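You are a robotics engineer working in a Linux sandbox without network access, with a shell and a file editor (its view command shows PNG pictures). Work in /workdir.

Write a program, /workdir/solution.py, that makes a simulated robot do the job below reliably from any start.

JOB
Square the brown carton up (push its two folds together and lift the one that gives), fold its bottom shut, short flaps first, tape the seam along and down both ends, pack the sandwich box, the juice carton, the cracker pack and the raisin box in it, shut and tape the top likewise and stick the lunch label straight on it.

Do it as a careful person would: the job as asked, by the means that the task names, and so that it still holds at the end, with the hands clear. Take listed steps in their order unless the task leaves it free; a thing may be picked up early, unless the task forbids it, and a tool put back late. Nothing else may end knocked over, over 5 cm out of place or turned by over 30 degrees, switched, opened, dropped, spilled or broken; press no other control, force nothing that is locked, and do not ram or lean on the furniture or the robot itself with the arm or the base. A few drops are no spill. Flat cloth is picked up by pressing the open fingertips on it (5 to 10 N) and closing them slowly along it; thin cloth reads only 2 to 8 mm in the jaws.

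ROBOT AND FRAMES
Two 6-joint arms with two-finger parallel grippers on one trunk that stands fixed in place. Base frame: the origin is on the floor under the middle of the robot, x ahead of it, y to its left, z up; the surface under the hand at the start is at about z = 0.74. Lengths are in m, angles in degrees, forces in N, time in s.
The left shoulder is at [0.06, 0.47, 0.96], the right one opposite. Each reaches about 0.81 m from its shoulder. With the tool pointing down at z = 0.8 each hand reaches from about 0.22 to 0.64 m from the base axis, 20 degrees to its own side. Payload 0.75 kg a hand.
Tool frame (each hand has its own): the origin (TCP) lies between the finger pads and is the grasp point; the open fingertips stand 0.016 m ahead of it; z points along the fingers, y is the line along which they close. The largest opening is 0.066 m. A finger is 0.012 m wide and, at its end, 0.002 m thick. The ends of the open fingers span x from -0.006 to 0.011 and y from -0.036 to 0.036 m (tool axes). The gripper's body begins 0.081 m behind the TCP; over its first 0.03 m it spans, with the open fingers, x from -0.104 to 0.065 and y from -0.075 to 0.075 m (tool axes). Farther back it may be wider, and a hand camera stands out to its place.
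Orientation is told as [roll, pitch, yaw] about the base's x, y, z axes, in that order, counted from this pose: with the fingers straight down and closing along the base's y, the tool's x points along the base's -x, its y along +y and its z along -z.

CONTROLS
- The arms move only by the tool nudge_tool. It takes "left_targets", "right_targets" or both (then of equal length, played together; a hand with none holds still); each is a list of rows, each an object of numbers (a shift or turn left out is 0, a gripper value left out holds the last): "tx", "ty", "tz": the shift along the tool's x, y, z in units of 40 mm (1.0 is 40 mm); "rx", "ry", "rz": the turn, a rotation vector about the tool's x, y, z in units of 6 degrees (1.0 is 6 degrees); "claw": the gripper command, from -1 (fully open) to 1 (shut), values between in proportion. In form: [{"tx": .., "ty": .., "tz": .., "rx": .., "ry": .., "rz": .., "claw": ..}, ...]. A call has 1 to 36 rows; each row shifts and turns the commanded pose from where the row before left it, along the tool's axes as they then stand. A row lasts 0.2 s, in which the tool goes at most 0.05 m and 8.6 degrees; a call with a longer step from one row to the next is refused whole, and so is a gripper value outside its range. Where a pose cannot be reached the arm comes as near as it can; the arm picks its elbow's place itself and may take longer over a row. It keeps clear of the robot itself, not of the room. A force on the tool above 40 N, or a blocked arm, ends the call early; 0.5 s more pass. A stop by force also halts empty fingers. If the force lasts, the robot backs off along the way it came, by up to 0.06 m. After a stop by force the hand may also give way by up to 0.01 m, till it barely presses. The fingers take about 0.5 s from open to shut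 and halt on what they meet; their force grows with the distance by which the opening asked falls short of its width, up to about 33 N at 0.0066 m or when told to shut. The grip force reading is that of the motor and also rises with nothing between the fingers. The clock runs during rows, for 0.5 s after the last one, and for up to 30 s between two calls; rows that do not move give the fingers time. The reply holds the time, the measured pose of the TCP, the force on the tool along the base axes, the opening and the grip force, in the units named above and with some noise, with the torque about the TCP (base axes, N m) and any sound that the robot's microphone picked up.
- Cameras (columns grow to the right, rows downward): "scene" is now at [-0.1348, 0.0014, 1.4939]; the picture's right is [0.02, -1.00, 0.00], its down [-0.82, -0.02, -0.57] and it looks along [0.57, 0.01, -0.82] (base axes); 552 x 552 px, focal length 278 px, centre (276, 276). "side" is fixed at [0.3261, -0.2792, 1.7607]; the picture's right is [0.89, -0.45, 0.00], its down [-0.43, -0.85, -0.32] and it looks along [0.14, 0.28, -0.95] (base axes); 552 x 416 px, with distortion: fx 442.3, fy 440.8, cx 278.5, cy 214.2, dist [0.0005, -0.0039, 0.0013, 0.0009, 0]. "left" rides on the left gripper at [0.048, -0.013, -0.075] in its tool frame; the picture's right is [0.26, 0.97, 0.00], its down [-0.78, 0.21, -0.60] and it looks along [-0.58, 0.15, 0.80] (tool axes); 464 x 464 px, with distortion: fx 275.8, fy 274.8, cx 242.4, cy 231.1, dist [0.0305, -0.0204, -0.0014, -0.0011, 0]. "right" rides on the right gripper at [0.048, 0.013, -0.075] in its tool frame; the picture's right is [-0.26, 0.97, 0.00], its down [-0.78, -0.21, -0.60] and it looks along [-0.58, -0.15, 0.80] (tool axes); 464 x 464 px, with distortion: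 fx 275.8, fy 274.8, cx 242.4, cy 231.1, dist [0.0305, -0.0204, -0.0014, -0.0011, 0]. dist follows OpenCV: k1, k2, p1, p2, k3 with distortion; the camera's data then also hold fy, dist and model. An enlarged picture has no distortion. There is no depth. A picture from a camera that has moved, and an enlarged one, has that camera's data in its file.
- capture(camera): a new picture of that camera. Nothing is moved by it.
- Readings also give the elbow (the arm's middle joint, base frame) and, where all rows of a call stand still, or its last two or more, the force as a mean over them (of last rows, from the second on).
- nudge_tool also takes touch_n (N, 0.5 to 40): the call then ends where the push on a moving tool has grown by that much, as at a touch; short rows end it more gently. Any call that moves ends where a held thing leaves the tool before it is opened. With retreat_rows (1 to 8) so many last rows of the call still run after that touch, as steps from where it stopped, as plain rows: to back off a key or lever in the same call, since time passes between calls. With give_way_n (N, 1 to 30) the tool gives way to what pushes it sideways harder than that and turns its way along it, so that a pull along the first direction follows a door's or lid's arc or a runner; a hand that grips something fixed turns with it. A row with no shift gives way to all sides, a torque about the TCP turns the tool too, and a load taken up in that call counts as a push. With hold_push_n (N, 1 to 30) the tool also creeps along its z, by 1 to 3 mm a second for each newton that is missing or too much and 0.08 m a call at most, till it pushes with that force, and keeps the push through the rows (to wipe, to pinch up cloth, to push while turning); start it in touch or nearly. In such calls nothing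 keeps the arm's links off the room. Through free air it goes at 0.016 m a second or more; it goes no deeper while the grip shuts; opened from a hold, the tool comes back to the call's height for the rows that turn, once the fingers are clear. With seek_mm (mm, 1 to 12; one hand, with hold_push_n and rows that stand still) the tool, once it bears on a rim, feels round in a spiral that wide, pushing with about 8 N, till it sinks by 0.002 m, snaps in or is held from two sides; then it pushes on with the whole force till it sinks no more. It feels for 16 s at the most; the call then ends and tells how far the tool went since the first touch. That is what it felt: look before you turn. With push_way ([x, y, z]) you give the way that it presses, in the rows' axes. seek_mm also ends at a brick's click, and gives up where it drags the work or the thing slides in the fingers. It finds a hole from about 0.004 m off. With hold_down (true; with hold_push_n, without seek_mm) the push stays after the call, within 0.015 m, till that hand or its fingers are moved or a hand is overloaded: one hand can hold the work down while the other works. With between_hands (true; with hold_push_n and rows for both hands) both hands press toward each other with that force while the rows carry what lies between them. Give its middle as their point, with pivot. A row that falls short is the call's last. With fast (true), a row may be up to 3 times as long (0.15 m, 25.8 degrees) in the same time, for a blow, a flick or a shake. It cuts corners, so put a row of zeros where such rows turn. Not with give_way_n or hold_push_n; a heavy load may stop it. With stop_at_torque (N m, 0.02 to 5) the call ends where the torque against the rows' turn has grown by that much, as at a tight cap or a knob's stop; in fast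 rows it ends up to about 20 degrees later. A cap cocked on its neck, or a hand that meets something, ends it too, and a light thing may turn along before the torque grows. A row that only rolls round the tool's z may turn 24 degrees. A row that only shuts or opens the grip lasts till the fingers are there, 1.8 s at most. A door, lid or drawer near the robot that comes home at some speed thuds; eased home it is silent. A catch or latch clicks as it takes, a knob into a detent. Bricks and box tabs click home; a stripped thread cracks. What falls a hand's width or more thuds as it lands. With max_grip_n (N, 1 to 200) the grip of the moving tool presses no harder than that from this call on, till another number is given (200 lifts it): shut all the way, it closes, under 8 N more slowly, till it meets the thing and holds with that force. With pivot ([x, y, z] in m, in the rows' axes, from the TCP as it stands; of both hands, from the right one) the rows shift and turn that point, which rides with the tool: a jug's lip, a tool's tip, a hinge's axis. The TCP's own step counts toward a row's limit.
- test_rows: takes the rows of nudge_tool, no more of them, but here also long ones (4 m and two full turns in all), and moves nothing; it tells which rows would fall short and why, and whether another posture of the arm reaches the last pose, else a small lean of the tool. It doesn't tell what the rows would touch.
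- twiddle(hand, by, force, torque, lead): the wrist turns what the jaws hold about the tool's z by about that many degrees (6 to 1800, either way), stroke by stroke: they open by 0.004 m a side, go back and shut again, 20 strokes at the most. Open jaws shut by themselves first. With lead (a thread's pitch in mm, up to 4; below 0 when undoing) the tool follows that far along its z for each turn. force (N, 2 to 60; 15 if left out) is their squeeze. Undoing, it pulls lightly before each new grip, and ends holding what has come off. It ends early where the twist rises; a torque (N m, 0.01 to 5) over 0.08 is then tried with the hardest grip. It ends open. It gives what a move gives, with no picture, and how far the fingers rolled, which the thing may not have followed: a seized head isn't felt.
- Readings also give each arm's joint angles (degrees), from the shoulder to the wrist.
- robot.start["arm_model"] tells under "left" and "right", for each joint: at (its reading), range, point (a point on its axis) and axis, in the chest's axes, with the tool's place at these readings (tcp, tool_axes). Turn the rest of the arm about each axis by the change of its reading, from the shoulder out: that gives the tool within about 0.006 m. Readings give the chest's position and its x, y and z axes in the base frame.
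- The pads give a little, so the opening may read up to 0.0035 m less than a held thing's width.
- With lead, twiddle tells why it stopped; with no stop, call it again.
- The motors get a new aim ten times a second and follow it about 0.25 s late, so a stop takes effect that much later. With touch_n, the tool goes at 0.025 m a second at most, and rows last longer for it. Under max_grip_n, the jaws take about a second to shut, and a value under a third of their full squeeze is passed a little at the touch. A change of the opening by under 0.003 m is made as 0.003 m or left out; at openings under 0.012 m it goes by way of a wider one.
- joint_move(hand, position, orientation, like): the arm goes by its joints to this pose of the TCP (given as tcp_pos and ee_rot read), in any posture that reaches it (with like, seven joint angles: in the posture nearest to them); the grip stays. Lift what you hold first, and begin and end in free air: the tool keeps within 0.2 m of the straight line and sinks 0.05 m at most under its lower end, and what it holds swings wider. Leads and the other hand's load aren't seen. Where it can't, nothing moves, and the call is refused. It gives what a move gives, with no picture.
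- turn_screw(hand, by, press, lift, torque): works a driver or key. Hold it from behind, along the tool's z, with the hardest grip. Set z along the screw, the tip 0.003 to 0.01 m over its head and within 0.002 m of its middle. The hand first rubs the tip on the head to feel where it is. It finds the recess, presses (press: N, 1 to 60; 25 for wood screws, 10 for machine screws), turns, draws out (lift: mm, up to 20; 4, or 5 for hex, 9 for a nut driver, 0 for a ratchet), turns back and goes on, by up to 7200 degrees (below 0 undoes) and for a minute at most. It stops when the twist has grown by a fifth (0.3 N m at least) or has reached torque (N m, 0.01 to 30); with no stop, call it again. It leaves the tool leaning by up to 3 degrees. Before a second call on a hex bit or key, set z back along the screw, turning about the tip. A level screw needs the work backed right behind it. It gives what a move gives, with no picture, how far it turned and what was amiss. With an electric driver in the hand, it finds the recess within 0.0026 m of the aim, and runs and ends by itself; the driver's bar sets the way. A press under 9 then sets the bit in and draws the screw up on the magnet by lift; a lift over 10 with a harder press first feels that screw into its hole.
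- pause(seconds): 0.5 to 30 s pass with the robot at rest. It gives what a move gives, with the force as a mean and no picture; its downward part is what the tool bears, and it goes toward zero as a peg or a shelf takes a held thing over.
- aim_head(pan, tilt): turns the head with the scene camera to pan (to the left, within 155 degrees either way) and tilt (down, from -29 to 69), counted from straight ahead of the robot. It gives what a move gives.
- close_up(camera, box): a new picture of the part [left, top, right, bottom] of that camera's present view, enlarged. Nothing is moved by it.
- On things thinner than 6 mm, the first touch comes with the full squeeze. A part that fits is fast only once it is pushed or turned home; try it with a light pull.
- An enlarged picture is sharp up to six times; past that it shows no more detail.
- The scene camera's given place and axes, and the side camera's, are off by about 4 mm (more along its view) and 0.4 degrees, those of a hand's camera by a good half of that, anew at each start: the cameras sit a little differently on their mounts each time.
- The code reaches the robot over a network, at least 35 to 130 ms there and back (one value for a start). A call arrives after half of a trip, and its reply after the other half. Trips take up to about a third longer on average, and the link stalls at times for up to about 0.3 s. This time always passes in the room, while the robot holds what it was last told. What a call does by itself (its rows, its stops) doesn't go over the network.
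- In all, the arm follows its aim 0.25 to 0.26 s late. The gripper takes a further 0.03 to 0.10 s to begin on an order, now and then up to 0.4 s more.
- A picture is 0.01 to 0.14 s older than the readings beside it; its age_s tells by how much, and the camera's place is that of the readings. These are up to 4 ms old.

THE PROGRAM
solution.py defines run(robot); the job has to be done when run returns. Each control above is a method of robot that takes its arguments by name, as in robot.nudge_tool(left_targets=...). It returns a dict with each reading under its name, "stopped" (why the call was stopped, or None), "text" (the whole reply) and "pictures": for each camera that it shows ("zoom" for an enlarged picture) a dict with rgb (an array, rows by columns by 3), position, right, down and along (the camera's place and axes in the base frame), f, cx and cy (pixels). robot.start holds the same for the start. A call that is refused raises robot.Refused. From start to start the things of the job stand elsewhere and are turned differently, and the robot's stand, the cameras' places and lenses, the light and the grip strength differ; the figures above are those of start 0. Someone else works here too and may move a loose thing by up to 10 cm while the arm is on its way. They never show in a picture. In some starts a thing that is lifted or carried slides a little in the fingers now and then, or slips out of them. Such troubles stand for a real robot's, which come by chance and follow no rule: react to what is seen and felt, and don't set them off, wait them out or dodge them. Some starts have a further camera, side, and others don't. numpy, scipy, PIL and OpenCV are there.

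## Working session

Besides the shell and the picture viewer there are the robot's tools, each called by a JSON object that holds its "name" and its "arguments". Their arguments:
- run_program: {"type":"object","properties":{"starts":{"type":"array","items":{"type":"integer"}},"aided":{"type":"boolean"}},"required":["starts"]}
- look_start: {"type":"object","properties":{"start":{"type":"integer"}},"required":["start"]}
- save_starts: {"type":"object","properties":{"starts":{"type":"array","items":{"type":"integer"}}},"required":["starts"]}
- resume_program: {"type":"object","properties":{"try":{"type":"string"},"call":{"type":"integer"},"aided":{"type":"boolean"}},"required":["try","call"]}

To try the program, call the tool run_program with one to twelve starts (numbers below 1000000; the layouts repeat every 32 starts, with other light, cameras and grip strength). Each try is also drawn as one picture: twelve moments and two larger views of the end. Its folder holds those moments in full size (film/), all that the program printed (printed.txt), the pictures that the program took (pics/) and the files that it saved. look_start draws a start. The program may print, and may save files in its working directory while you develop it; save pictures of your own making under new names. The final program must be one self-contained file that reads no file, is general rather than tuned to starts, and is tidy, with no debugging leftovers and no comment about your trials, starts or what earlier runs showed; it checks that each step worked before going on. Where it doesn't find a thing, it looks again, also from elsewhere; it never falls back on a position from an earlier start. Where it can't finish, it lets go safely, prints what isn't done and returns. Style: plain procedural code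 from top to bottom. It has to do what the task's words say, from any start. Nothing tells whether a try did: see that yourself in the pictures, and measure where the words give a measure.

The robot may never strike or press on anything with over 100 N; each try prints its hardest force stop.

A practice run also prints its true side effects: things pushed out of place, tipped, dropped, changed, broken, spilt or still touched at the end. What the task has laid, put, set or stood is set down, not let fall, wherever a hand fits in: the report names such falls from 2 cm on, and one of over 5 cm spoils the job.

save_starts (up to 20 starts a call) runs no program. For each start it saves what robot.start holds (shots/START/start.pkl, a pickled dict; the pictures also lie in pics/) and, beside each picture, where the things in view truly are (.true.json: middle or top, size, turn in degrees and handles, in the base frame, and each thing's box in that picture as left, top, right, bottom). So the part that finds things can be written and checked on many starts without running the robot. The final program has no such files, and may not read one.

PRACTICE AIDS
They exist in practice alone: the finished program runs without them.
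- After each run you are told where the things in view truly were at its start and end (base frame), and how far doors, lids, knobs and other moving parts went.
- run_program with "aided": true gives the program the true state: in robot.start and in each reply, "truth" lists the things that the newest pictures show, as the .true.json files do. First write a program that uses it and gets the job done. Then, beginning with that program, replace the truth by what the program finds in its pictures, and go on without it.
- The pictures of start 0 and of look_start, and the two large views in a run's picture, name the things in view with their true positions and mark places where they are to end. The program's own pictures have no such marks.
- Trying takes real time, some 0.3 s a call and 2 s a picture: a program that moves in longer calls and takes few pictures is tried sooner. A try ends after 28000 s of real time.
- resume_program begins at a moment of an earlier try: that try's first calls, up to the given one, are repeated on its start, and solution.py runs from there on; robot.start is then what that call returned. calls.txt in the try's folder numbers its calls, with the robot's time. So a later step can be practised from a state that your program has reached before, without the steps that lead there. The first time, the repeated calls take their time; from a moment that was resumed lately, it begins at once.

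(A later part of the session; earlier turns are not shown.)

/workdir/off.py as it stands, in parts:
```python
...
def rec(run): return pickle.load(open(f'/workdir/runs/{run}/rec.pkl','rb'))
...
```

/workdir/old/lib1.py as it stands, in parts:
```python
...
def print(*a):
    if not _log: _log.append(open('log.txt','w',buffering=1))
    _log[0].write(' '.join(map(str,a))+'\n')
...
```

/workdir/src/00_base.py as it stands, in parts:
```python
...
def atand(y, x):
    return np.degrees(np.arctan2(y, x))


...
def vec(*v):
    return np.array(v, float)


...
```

{"name": "run_program", "arguments": {"starts": [3014,4042,5009,6003], "aided": true}}

```text
start 3014: the program ran to its end; ended at 625 s after 345 calls; force stops 0; side effects: lunch tape gun on the floor; picture: runs/119_start3014/film.png
truly, at the start (base frame, m): sandwich box middle [0.574, 0.123, 0.764], turned -175.0 degrees; brown carton inside top [0.428, -0.042, 0.818], turned -111.0 degrees; juice carton middle [0.568, 0.201, 0.763], turned -175.0 degrees; cracker pack middle [0.561, 0.274, 0.758], turned -175.0 degrees; raisin box middle [0.556, 0.343, 0.755], turned -175.0 degrees; lunch label middle [0.558, -0.363, 0.815], turned -98.0 degrees; brown carton back bottom flap middle [0.333, -0.166, 0.751], turned to 0.0 degrees (shut 90.0, open 0.0); brown carton back wall middle [0.416, -0.198, 0.751], turned to 178.0 degrees (shut 90.0, open 0.0); brown carton front bottom flap middle [0.386, -0.026, 0.742], turned to 0.0 degrees (shut 90.0, open 0.0); brown carton left bottom flap middle [0.4, 0.001, 0.748], turned to 0.0 degrees (shut 90.0, open 0.0); brown carton left wall middle [0.48, -0.029, 0.748], turned to 2.0 degrees (shut 90.0, open 0.0); brown carton back top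 flap middle [0.499, -0.229, 0.751], turned to 0.0 degrees (shut 90.0, open 0.0); brown carton front top flap middle [0.552, -0.089, 0.742], turned to 0.0 degrees (shut 90.0, open 0.0); brown carton left top flap middle [0.559, -0.059, 0.748], turned to 0.0 degrees (shut 90.0, open 0.0); label feeder middle [0.584, -0.366, 0.777], turned -98.0 degrees; red tape gun middle [0.406, -0.473, 0.769], turned -80.0 degrees
truly, at the end (base frame, m): sandwich box middle [0.574, 0.123, 0.764], turned -175.0 degrees; brown carton inside top [0.428, -0.042, 0.818], turned -111.0 degrees; juice carton middle [0.568, 0.201, 0.763], turned -175.0 degrees; cracker pack middle [0.561, 0.274, 0.758], turned -175.0 degrees; raisin box middle [0.556, 0.343, 0.755], turned -175.0 degrees; lunch label middle [0.558, -0.363, 0.815], turned -98.0 degrees; brown carton right bottom flap middle [0.326, -0.196, 0.744], turned to -0.0 degrees (shut 90.0, open 0.0); brown carton back bottom flap middle [0.333, -0.166, 0.751], turned to 0.0 degrees (shut 90.0, open 0.0); brown carton right wall middle [0.406, -0.226, 0.744], turned to 2.0 degrees (shut 90.0, open 0.0); brown carton back wall middle [0.416, -0.198, 0.751], turned to 178.0 degrees (shut 90.0, open 0.0)
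truly, parts that move: brown carton back bottom flap turns from 90 (shut) to 0 (open) degrees: 0 at the start, 0 to 0 on the way, 0 at the end; brown carton back wall turns from 90 (shut) to 0 (open) degrees: 178 at the start, 178 to 178 on the way, 178 at the end; brown carton front bottom flap turns from 90 (shut) to 0 (open) degrees: 0 at the start, 0 to 0 on the way, 0 at the end; brown carton left bottom flap turns from 90 (shut) to 0 (open) degrees: 0 at the start, 0 to 0 on the way, 0 at the end; brown carton left wall turns from 90 (shut) to 0 (open) degrees: 2 at the start, 2 to 2 on the way, 2 at the end; brown carton back top flap turns from 90 (shut) to 0 (open) degrees: 0 at the start, 0 to 0 on the way, 0 at the end; brown carton front top flap turns from 90 (shut) to 0 (open) degrees: 0 at the start, 0 to 0 on the way, 0 at the end; brown carton left top flap turns from 90 (shut) to 0 (open) degrees: 0 at the start, 0 to 0 on the way, 0 at the end
Starting the step anew, since the tape gun is not to be seen.
Starting the step anew, since the tape gun is not to be seen.
Starting the step anew, since the tape gun is not to be seen.
Starting the step anew, since the tape gun is not to be seen.
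Starting the step anew, since the tape gun is not to be seen.
Starting the step anew, since the tape gun is not to be seen.
Starting the step anew, since the tape gun is not to be seen.
Starting the step anew, since the tape gun is not to be seen.
Starting the step anew, since the tape gun is not to be seen.
Starting the step anew, since the tape gun is not to be seen.
Starting the step anew, since the tape gun is not to be seen.
Starting the step anew, since the tape gun is not to be seen.
Stopped, since the tape gun is not to be seen. Not done: recover

start 4042: the program ran to its end; ended at 574 s after 344 calls; force stops 0; side effects: lunch tape gun on the floor; picture: runs/119_start4042/film.png
truly, at the start (base frame, m): brown carton middle [0.498, -0.055, 0.742], turned -73.0 degrees; sandwich box middle [0.569, 0.379, 0.764], turned 2.0 degrees; brown carton inside top [0.456, -0.068, 0.818], turned -73.0 degrees; juice carton middle [0.572, 0.301, 0.763], turned 2.0 degrees; cracker pack middle [0.574, 0.228, 0.758], turned 2.0 degrees; raisin box middle [0.576, 0.158, 0.755], turned 2.0 degrees; lunch label middle [0.612, -0.365, 0.815], turned -85.0 degrees; brown carton left bottom flap middle [0.408, -0.052, 0.748], turned to 0.0 degrees (shut 90.0, open 0.0); brown carton front bottom flap middle [0.413, -0.082, 0.742], turned to 0.0 degrees (shut 90.0, open 0.0); brown carton back bottom flap middle [0.458, -0.225, 0.751], turned to 0.0 degrees (shut 90.0, open 0.0); brown carton left wall middle [0.489, -0.027, 0.748], turned to 2.0 degrees (shut 90.0, open 0.0); brown carton back wall middle [0.542, -0.199, 0.751], turned to 178.0 degrees (shut 90.0, open 0.0); brown carton left top flap middle [0.571, -0.002, 0.748], turned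 to 0.0 degrees (shut 90.0, open 0.0); brown carton front top flap middle [0.583, -0.029, 0.742], turned to 0.0 degrees (shut 90.0, open 0.0); brown carton back top flap middle [0.627, -0.172, 0.751], turned to 0.0 degrees (shut 90.0, open 0.0)
truly, at the end (base frame, m): brown carton middle [0.498, -0.055, 0.742], turned -73.0 degrees; sandwich box middle [0.569, 0.379, 0.764], turned 2.0 degrees; brown carton inside top [0.456, -0.068, 0.818], turned -73.0 degrees; juice carton middle [0.572, 0.301, 0.763], turned 2.0 degrees; cracker pack middle [0.574, 0.228, 0.758], turned 2.0 degrees; raisin box middle [0.576, 0.158, 0.755], turned 2.0 degrees; lunch label middle [0.612, -0.365, 0.815], turned -85.0 degrees
truly, parts that move: brown carton left bottom flap turns from 90 (shut) to 0 (open) degrees: 0 at the start, 0 to 0 on the way, 0 at the end; brown carton front bottom flap turns from 90 (shut) to 0 (open) degrees: 0 at the start, 0 to 0 on the way, 0 at the end; brown carton back bottom flap turns from 90 (shut) to 0 (open) degrees: 0 at the start, 0 to 0 on the way, 0 at the end; brown carton left wall turns from 90 (shut) to 0 (open) degrees: 2 at the start, 2 to 2 on the way, 2 at the end; brown carton back wall turns from 90 (shut) to 0 (open) degrees: 178 at the start, 178 to 178 on the way, 178 at the end; brown carton left top flap turns from 90 (shut) to 0 (open) degrees: 0 at the start, 0 to 0 on the way, 0 at the end; brown carton front top flap turns from 90 (shut) to 0 (open) degrees: 0 at the start, 0 to 0 on the way, 0 at the end; brown carton back top flap turns from 90 (shut) to 0 (open) degrees: 0 at the start, 0 to 0 on the way, 0 at the end
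Starting the step anew, since the tape gun is not to be seen.
Starting the step anew, since the tape gun is not to be seen.
Starting the step anew, since the tape gun is not to be seen.
Starting the step anew, since the tape gun is not to be seen.
Starting the step anew, since the tape gun is not to be seen.
Starting the step anew, since the tape gun is not to be seen.
Starting the step anew, since the tape gun is not to be seen.
Starting the step anew, since the tape gun is not to be seen.
Starting the step anew, since the tape gun is not to be seen.
Starting the step anew, since the tape gun is not to be seen.
Starting the step anew, since the tape gun is not to be seen.
Starting the step anew, since the tape gun is not to be seen.
Stopped, since the tape gun is not to be seen. Not done: recover

start 5009: the program ran to its end; ended at 443 s after 230 calls; force stops 0; side effects: none; picture: runs/119_start5009/film.png
truly, at the start (base frame, m): brown carton middle [0.457, 0.02, 0.742], turned -91.0 degrees; sandwich box middle [0.56, 0.342, 0.764], turned -85.0 degrees; brown carton inside top [0.412, 0.02, 0.819], turned -91.0 degrees; juice carton middle [0.482, 0.335, 0.763], turned -85.0 degrees; cracker pack middle [0.409, 0.328, 0.758], turned -85.0 degrees; raisin box middle [0.34, 0.322, 0.755], turned -85.0 degrees; lunch label middle [0.51, -0.329, 0.815], turned -91.0 degrees; lunch tray middle [0.452, 0.332, 0.745], turned -85.0 degrees; brown carton front bottom flap middle [0.368, 0.021, 0.742], turned to 0.0 degrees (shut 90.0, open 0.0); brown carton left bottom flap middle [0.373, 0.051, 0.749], turned to 0.0 degrees (shut 90.0, open 0.0); brown carton back bottom flap middle [0.365, -0.129, 0.751], turned to 0.2 degrees (shut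 90.0, open 0.0); brown carton left wall middle [0.457, 0.05, 0.749], turned to 2.0 degrees (shut 90.0, open 0.0); brown carton back wall middle [0.454, -0.13, 0.751], turned to 178.0 degrees (shut 90.0, open 0.0); brown carton left top flap middle [0.542, 0.048, 0.749], turned to 0.0 degrees (shut 90.0, open 0.0); brown carton front top flap middle [0.546, 0.018, 0.742], turned to 0.0 degrees (shut 90.0, open 0.0); brown carton back top flap middle [0.543, -0.132, 0.751], turned to 0.0 degrees (shut 90.0, open 0.0)
truly, at the end (base frame, m): brown carton middle [0.457, 0.02, 0.742], turned -91.0 degrees; sandwich box middle [0.56, 0.342, 0.764], turned -85.0 degrees; brown carton inside top [0.412, 0.02, 0.818], turned -91.0 degrees; juice carton middle [0.482, 0.335, 0.763], turned -85.0 degrees; cracker pack middle [0.409, 0.328, 0.758], turned -85.0 degrees; raisin box middle [0.34, 0.322, 0.755], turned -85.0 degrees; lunch label middle [0.51, -0.329, 0.815], turned -91.0 degrees; red tape gun middle [0.293, -0.465, 0.817], turned -25.0 degrees; lunch tray middle [0.452, 0.332, 0.745], turned -85.0 degrees; brown carton right bottom flap middle [0.369, -0.159, 0.744], turned to -0.0 degrees (shut 90.0, open 0.0)
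truly, parts that move: brown carton front bottom flap turns from 90 (shut) to 0 (open) degrees: 0 at the start, 0 to 0 on the way, 0 at the end; brown carton left bottom flap turns from 90 (shut) to 0 (open) degrees: 0 at the start, 0 to 0 on the way, 0 at the end; brown carton back bottom flap turns from 90 (shut) to 0 (open) degrees: 0.2 at the start, 0.2 to 0.2 on the way, 0.2 at the end; brown carton left wall turns from 90 (shut) to 0 (open) degrees: 2 at the start, 2 to 2 on the way, 2 at the end; brown carton back wall turns from 90 (shut) to 0 (open) degrees: 178 at the start, 178 to 178 on the way, 178 at the end; brown carton left top flap turns from 90 (shut) to 0 (open) degrees: 0 at the start, 0 to 0 on the way, 0 at the end; brown carton front top flap turns from 90 (shut) to 0 (open) degrees: 0 at the start, 0 to 0 on the way, 0 at the end; brown carton back top flap turns from 90 (shut) to 0 (open) degrees: 0 at the start, 0 to 0 on the way, 0 at the end
Starting the step anew, since the right hand cannot reach [ 0.361 -0.335  0.983].
Starting the step anew, since the tape gun has been moved.
Starting the step anew, since the tape gun has been moved.
Starting the step anew, since the tape gun has been moved.
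Starting the step anew, since the right hand cannot reach [ 0.392 -0.494  0.9  ].
Starting the step anew, since the tape gun has been moved.
Starting the step anew, since the tape gun has been moved.
Starting the step anew, since the tape gun has been moved.
Starting the step anew, since the tape gun has been moved.
Starting the step anew, since the tape gun has been moved.
Starting the step anew, since the tape gun has been moved.
Starting the step anew, since the tape gun has been moved.
Starting the step anew, since the tape gun has been moved.
Stopped, since the tape gun has been moved. Not done: recover

start 6003: the program ran to its end; ended at 598 s after 345 calls; force stops 0; side effects: lunch tape gun on the floor; picture: runs/119_start6003/film.png
truly, at the start (base frame, m): brown carton middle [0.521, -0.018, 0.742], turned -98.0 degrees; sandwich box middle [0.454, 0.428, 0.764], turned 34.0 degrees; brown carton inside top [0.477, -0.011, 0.818], turned -98.0 degrees; juice carton middle [0.497, 0.363, 0.763], turned 34.0 degrees; cracker pack middle [0.538, 0.302, 0.758], turned 34.0 degrees; raisin box middle [0.577, 0.244, 0.755], turned 34.0 degrees; lunch label middle [0.596, -0.382, 0.815], turned -71.0 degrees; brown carton back bottom flap middle [0.412, -0.153, 0.751], turned to 0.0 degrees (shut 90.0, open 0.0); brown carton front bottom flap middle [0.433, -0.005, 0.742], turned to 0.0 degrees (shut 90.0, open 0.0); brown carton left bottom flap middle [0.441, 0.024, 0.748], turned to 0.0 degrees (shut 90.0, open 0.0); brown carton back wall middle [0.5, -0.166, 0.751], turned to 178.0 degrees (shut 90.0, open 0.0); brown carton left wall middle [0.525, 0.012, 0.748], turned to 2.0 degrees (shut 90.0, open 0.0); brown carton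 back top flap middle [0.588, -0.179, 0.751], turned to 0.0 degrees (shut 90.0, open 0.0); brown carton left top flap middle [0.61, 0.0, 0.748], turned to 0.0 degrees (shut 90.0, open 0.0); brown carton front top flap middle [0.609, -0.03, 0.742], turned to 0.0 degrees (shut 90.0, open 0.0); lunch tray middle [0.514, 0.338, 0.745], turned 34.0 degrees
truly, at the end (base frame, m): brown carton middle [0.521, -0.018, 0.742], turned -98.0 degrees; sandwich box middle [0.454, 0.428, 0.764], turned 34.0 degrees; brown carton inside top [0.477, -0.011, 0.818], turned -98.0 degrees; juice carton middle [0.497, 0.363, 0.763], turned 34.0 degrees; cracker pack middle [0.538, 0.302, 0.758], turned 34.0 degrees; raisin box middle [0.577, 0.244, 0.755], turned 34.0 degrees; lunch label middle [0.596, -0.382, 0.815], turned -71.0 degrees; brown carton right bottom flap middle [0.412, -0.184, 0.744], turned to -0.0 degrees (shut 90.0, open 0.0)
truly, parts that move: brown carton back bottom flap turns from 90 (shut) to 0 (open) degrees: 0 at the start, 0 to 0 on the way, 0 at the end; brown carton front bottom flap turns from 90 (shut) to 0 (open) degrees: 0 at the start, 0 to 0 on the way, 0 at the end; brown carton left bottom flap turns from 90 (shut) to 0 (open) degrees: 0 at the start, 0 to 0 on the way, 0 at the end; brown carton back wall turns from 90 (shut) to 0 (open) degrees: 178 at the start, 178 to 178 on the way, 178 at the end; brown carton left wall turns from 90 (shut) to 0 (open) degrees: 2 at the start, 2 to 2 on the way, 2 at the end; brown carton back top flap turns from 90 (shut) to 0 (open) degrees: 0 at the start, 0 to 0 on the way, 0 at the end; brown carton left top flap turns from 90 (shut) to 0 (open) degrees: 0 at the start, 0 to 0 on the way, 0 at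 the end; brown carton front top flap turns from 90 (shut) to 0 (open) degrees: 0 at the start, 0 to 0 on the way, 0 at the end
Starting the step anew, since the tape gun is not to be seen.
Starting the step anew, since the tape gun is not to be seen.
Starting the step anew, since the tape gun is not to be seen.
Starting the step anew, since the tape gun is not to be seen.
Starting the step anew, since the tape gun is not to be seen.
Starting the step anew, since the tape gun is not to be seen.
Starting the step anew, since the tape gun is not to be seen.
Starting the step anew, since the tape gun is not to be seen.
Starting the step anew, since the tape gun is not to be seen.
Starting the step anew, since the tape gun is not to be seen.
Starting the step anew, since the tape gun is not to be seen.
Starting the step anew, since the tape gun is not to be seen.
Stopped, since the tape gun is not to be seen. Not done: recover
```

```bash
cd /workdir && for d in runs/119_*; do echo "-- $d"; awk '/== 1 /{f=1} f' $d/log.txt | grep -v "tipped |\|width\|slide\|held" | sed -E "s/  */ /g; s/'name': 'red tape gun', //; s/'size': [^]]*\], //; s/, 'foot_top.*//" | cut -c1-200 | head -16; done
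```

```text
-- runs/119_start3014
[56] == 1 dropper t=109 cpu=5
[61] gun 0 [-5.438 3.375 0. ] 0.893
[66] drop 0.000 (1, 15, 0)
[72] heard: thud
[73] lies {'centre': [0.362, -0.482, 0.948], 'yaw': -78.0, 'tilt': 101
[73] == 2 recover t=145 cpu=6
[74] fallen [ 0.728 -0.602 12. 0. ] 592 [ 0.549 -0.619 -166. 90. ] 2003 [ 0.754 -0.553 53. -90. ] 2220
[75] fallen [ 0.725 -0.607 11. 0. ] 577 [ 0.549 -0.619 -166. 90. ] 2000 [ 0.754 -0.553 53. -90. ] 2222
[77] fallen [ 0.699 -0.621 7. 0. ] -44 [ 0.557 -0.631 -160. 90. ] 593 [ 0.694 -0.521 51. -90. ] 735
[79] fallen [ 0.695 -0.615 3. 0. ] -22 [ 0.555 -0.618 -161. 90. ] 845 [ 0.694 -0.525 53. -90. ] 654
[81] fallen [ 0.578 -0.786 -104. 0. ] -439 [ 0.606 -0.79 -77. 90. ] 607 [ 0.523 -0.543 101. -90. ] -417
[83] fallen [ 0.723 -0.599 15. 0. ] -18 [ 0.541 -0.626 -165. 90. ] 543 [ 0.666 -0.524 66. -90. ] 687
[85] fallen [ 0.722 -0.61 4. 0. ] -14 [ 0.547 -0.606 -165. 90. ] 708 [ 0.683 -0.525 58. -90. ] 561
[87] fallen [ 0.663 -0.749 -65. 0. ] 1119 [ 0.61 -0.79 -75. 90. ] 1873 [ 0.762 -0.692 -40. -90. ] 1580
[87] TROUBLE the tape gun is not to be seen
[96] fallen [ 0.727 -0.605 11. 0. ] 626 [ 0.553 -0.626 -161. 90. ] 1999 [ 0.754 -0.553 53. -90. ] 2219
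-- runs/119_start4042
[55] == 1 dropper t=100 cpu=5
[60] gun 0 [-0.562 0.75 0. ] 0.958
[65] drop 0.000 (-1, 15, 25)
[71] heard: thud, thud
[72] lies {'centre': [0.465, -0.445, 0.925], 'yaw': -69.0, 'tilt': 104
[72] == 2 recover t=135 cpu=6
[73] fallen [ 0.776 -0.6 9. 0. ] 463 [ 0.606 -0.619 -163. 90. ] 1883 [ 0.804 -0.538 55. -90. ] 2069
[74] fallen [ 0.778 -0.596 11. 0. ] 479 [ 0.6 -0.611 -165. 90. ] 1818 [ 0.804 -0.538 55. -90. ] 2071
[76] fallen [ 0.78 -0.603 12. 0. ] 192 [ 0.594 -0.607 -167. 90. ] 508 [ 0.719 -0.513 68. -90. ] 720
[78] fallen [ 0.75 -0.611 4. 0. ] 75 [ 0.611 -0.588 -172. 90. ] 762 [ 0.761 -0.516 48. -90. ] 623
[80] fallen [ 0.664 -0.769 -90. 0. ] 148 [ 0.584 -0.76 -109. 90. ] 706 [ 0.602 -0.522 91. -90. ] -495
[82] fallen [ 0.776 -0.603 8. 0. ] 184 [ 0.594 -0.621 -165. 90. ] 762 [ 0.717 -0.515 64. -90. ] 689
[84] fallen [ 0.772 -0.611 0. 0. ] 75 [ 0.603 -0.6 -168. 90. ] 640 [ 0.744 -0.518 61. -90. ] 528
[86] fallen [ 0.718 -0.742 -63. 0. ] 1244 [ 0.604 -0.772 -98. 90. ] 1231 [ 0.785 -0.712 -56. -90. ] 1216
[86] TROUBLE the tape gun is not to be seen
[95] fallen [ 0.778 -0.596 11. 0. ] 479 [ 0.6 -0.611 -165. 90. ] 1826 [ 0.804 -0.538 55. -90. ] 2073
-- runs/119_start5009
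[56] == 1 dropper t=105 cpu=5
[61] gun 0 [ 2.437 -15.563 0. ] 0.725
[66] drop 0.000 (-1, 15, 25)
[70] TROUBLE the right hand cannot reach [ 0.361 -0.335 0.983]
[78] == 2 recover t=149 cpu=6
[79] fallen [ 0.177 -0.515 175. 0. ] 2930 [ 0.226 -0.396 137. 90. ] 3104 [ 0.343 -0.423 18. -90. ] 4178
[82] edge [ 0.343 -0.423 18. -90. ] [ 0.335 -0.399 -19.25 -90. ] 8261.095 [ 0.302 -0.466 0.785] [0.293, -0.465, 0.817]
[82] TROUBLE the tape gun has been moved
[91] fallen [ 0.176 -0.522 -181. 0. ] 2945 [ 0.226 -0.396 137. 90. ] 3102 [ 0.339 -0.421 19. -90. ] 4237
[94] edge [ 0.339 -0.421 19. -90. ] [ 0.342 -0.4 -20.75 -90. ] 7647.504 [ 0.308 -0.466 0.785] [0.293, -0.465, 0.817]
[94] TROUBLE the tape gun has been moved
[103] fallen [ 0.176 -0.522 -181. 0. ] 2946 [ 0.226 -0.396 137. 90. ] 3102 [ 0.339 -0.421 19. -90. ] 4209
[106] edge [ 0.339 -0.421 19. -90. ] [ 0.339 -0.399 -20. -90. ] 8050.637 [ 0.305 -0.466 0.785] [0.293, -0.465, 0.817]
[106] TROUBLE the tape gun has been moved
[115] fallen [ 0.176 -0.522 -181. 0. ] 2949 [ 0.226 -0.396 137. 90. ] 3100 [ 0.346 -0.423 18. -90. ] 4145
[118] edge [ 0.346 -0.423 18. -90. ] [ 0.387 -0.425 -11.125 -90. ] 3105.917 [ 0.364 -0.495 0.785] [0.293, -0.465, 0.817]
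-- runs/119_start6003
[56] == 1 dropper t=102 cpu=5
[61] gun 0 [ 0.188 -0.75 0. ] 0.963
[66] drop 0.000 (1, 15, 0)
[72] heard: thud
[73] lies {'centre': [0.383, -0.414, 0.949], 'yaw': -92.0, 'tilt': 101
[73] == 2 recover t=136 cpu=6
[74] fallen [ 0.702 -0.566 4. 0. ] 92 [ 0.551 -0.594 -154. 90. ] 1841 [ 0.759 -0.489 48. -90. ] 1891
[75] fallen [ 0.704 -0.566 5. 0. ] 89 [ 0.551 -0.594 -154. 90. ] 1842 [ 0.763 -0.495 46. -90. ] 1881
[77] fallen [ 0.702 -0.57 0. 0. ] -246 [ 0.561 -0.592 -152. 90. ] 471 [ 0.69 -0.461 53. -90. ] 748
[79] fallen [ 0.694 -0.566 2. 0. ] -90 [ 0.553 -0.594 -152. 90. ] 780 [ 0.694 -0.469 49. -90. ] 698
[81] fallen [ 0.696 -0.671 -57. 0. ] 1938 [ 0.626 -0.734 -81. 90. ] 3199 [ 0.759 -0.665 -61. -90. ] 2518
[83] fallen [ 0.779 -0.527 17. 0. ] -382 [ 0.557 -0.542 -169. 90. ] 651 [ 0.726 -0.473 69. -90. ] 479
[85] fallen [ 0.726 -0.57 0. 0. ] -28 [ 0.553 -0.563 -165. 90. ] 662 [ 0.678 -0.48 62. -90. ] 564
[87] fallen [ 0.61 -0.684 -91. 0. ] 2045 [ 0.67 -0.706 -59. 90. ] 2142 [ 0.768 -0.576 -27. -90. ] 1984
[87] TROUBLE the tape gun is not to be seen
[96] fallen [ 0.704 -0.566 5. 0. ] 89 [ 0.551 -0.594 -154. 90. ] 1842 [ 0.762 -0.493 43. -90. ] 1889
```

```bash
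cd /workdir && for r in 3014 5009; do ls runs/119_start$r/pics | grep png | sort -n | sed -n 19,34p | tr '\n' ' '; echo; done; python3 - <<'EOF'
import cv2,glob,numpy as np,os
def pics(r): return sorted(glob.glob(f'runs/119_start{r}/pics/*.png'),key=lambda p:int(os.path.basename(p).split('_')[0]))
ims=[]
for r in (3014,5009):
    P=[p for p in pics(r) if int(os.path.basename(p).split('_')[0])>=57][:12]
    sel=P[:8:1] if r==5009 else P[:8]
    sel=[sel[i] for i in (1,3,4,5,6)]
    for p in sel:
        im=cv2.resize(cv2.imread(p),(330,330),interpolation=cv2.INTER_AREA); cv2.putText(im,f'{r} '+os.path.basename(p),(3,14),0,.5,(255,0,0),2); ims.append(im)
cv2.imwrite('v/a.png',np.vstack([np.hstack(ims[:5]),np.hstack(ims[5:])]))
EOF
```

```text
054_right.png 059_zoom.png 060_zoom.png 061_zoom.png 062_zoom.png 063_zoom.png 064_zoom.png 066_zoom.png 067_zoom.png 068_zoom.png 069_zoom.png 070_zoom.png 071_zoom.png 072_zoom.png 073_zoom.png 077_right.png 
054_right.png 059_zoom.png 060_zoom.png 062_zoom.png 063_zoom.png 064_zoom.png 065_zoom.png 066_zoom.png 067_zoom.png 068_zoom.png 069_zoom.png 070_zoom.png 071_zoom.png 072_zoom.png 073_zoom.png 077_right.png 
```

View /workdir/v/a.png

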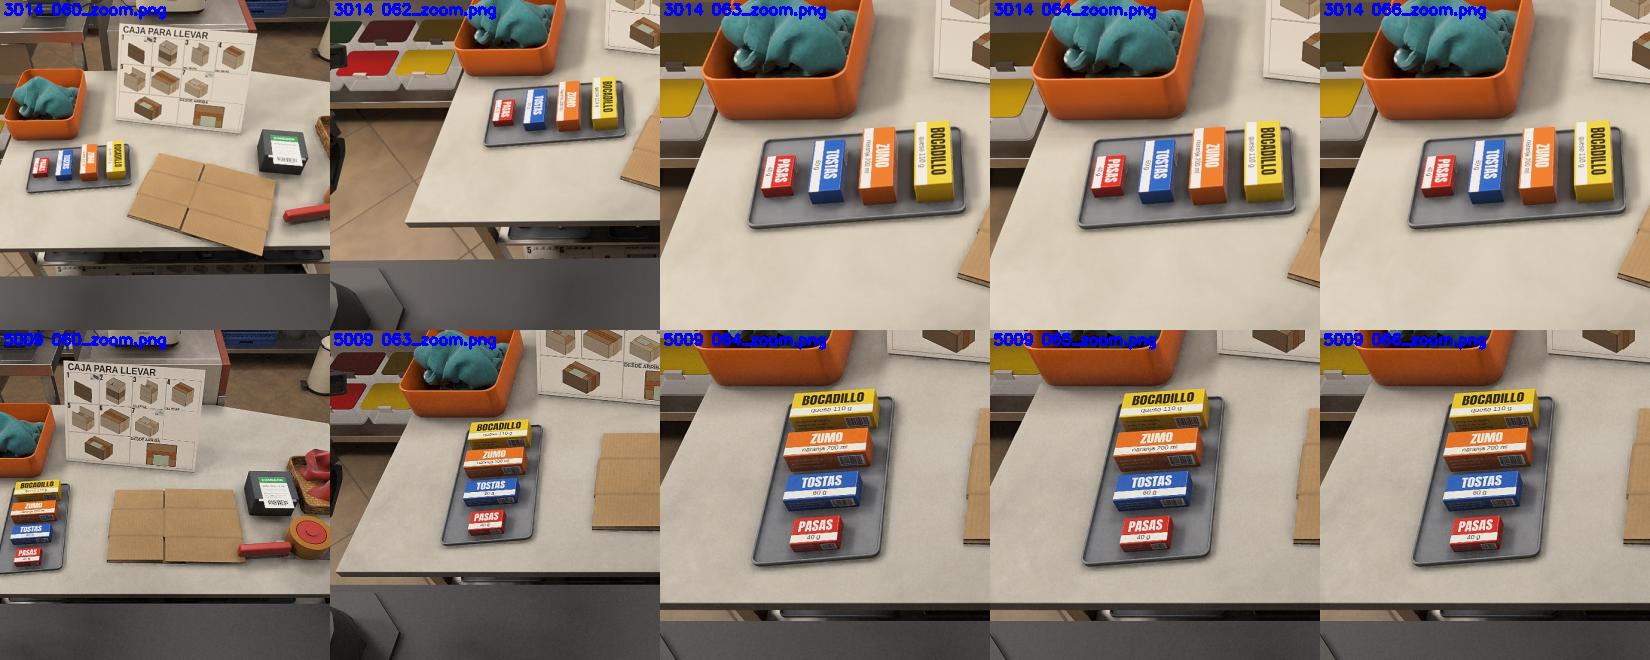

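```bash
cd /workdir && python3 - <<'EOF'
import cv2,glob,numpy as np,os
def pics(r): return sorted(glob.glob(f'runs/119_start{r}/pics/*.png'),key=lambda p:int(os.path.basename(p).split('_')[0]))
ims=[]
for r in (3014,5009):
    P=[p for p in pics(r) if int(os.path.basename(p).split('_')[0])>=72][:5]
    for p in P:
        im=cv2.resize(cv2.imread(p),(330,330),interpolation=cv2.INTER_AREA); cv2.putText(im,f'{r} '+os.path.basename(p),(3,14),0,.5,(255,0,0),2); ims.append(im)
cv2.imwrite('v/a.png',np.vstack([np.hstack(ims[:5]),np.hstack(ims[5:])]))
EOF
```

```text
(no output)
```

View /workdir/v/a.png

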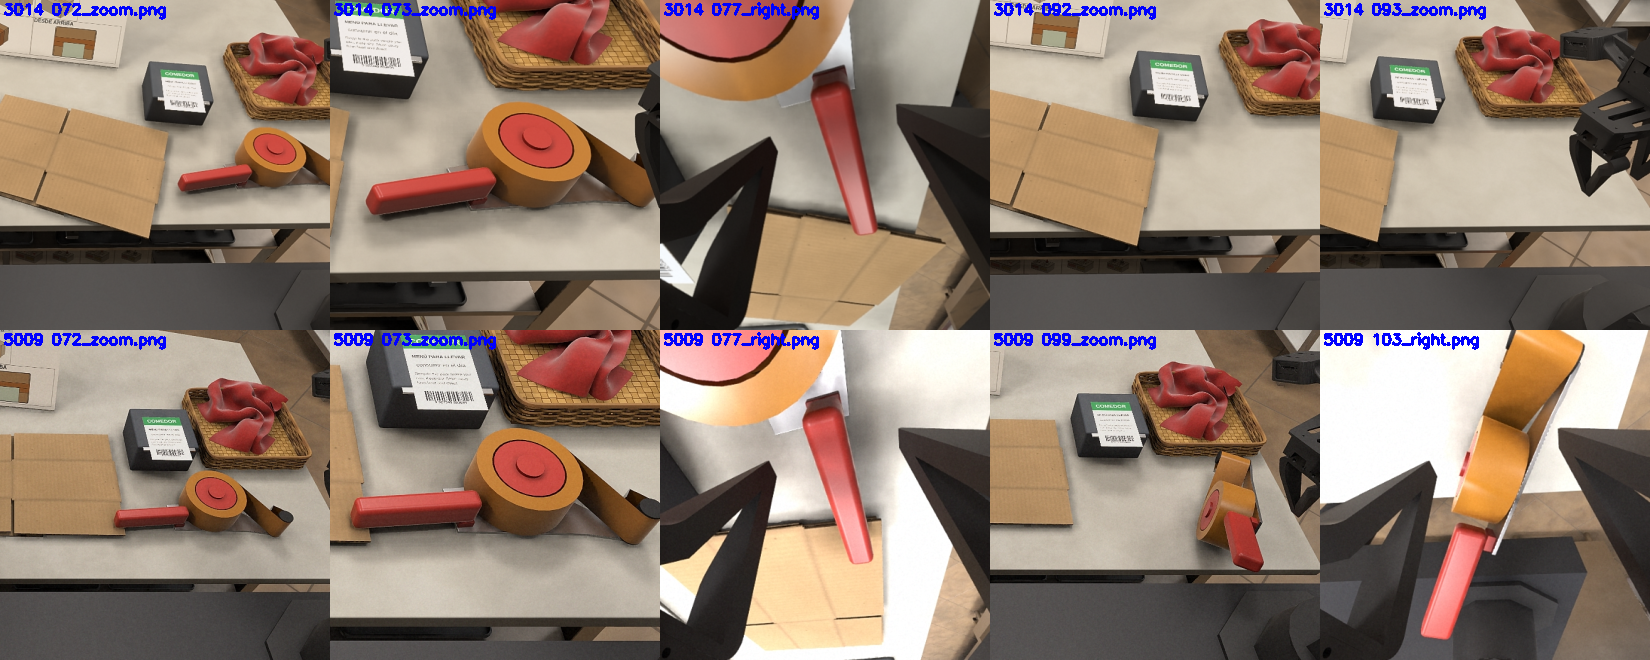

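```bash
cd /workdir && cat > _t.py <<'EOF'
from off import *
_,pics,_=rec('119_start5009')
for n in (79,82):
    t=pics[n][1]; g=[x for x in (t['things'] if isinstance(t,dict) else t) if 'gun' in x['name']][0]; print(g)
d=vec(*g['handles'][0])-g['centre']; print(atand(d[2],np.hypot(d[0],d[1])), atand(0.017,0.093))
EOF
python3 _t.py
```

```text
{'name': 'red tape gun', 'centre': [0.293, -0.465, 0.817], 'size': [0.307, 0.125, 0.058], 'yaw': -25.0, 'tilt': 90, 'foot_top_z': [0.694, 0.94], 'handles': [[0.224, -0.432, 0.873]]}
{'name': 'red tape gun', 'centre': [0.293, -0.465, 0.817], 'size': [0.307, 0.125, 0.058], 'yaw': -25.0, 'tilt': 90, 'foot_top_z': [0.694, 0.94], 'handles': [[0.224, -0.432, 0.873]]}
36.21035380119882 10.359052488083712
```

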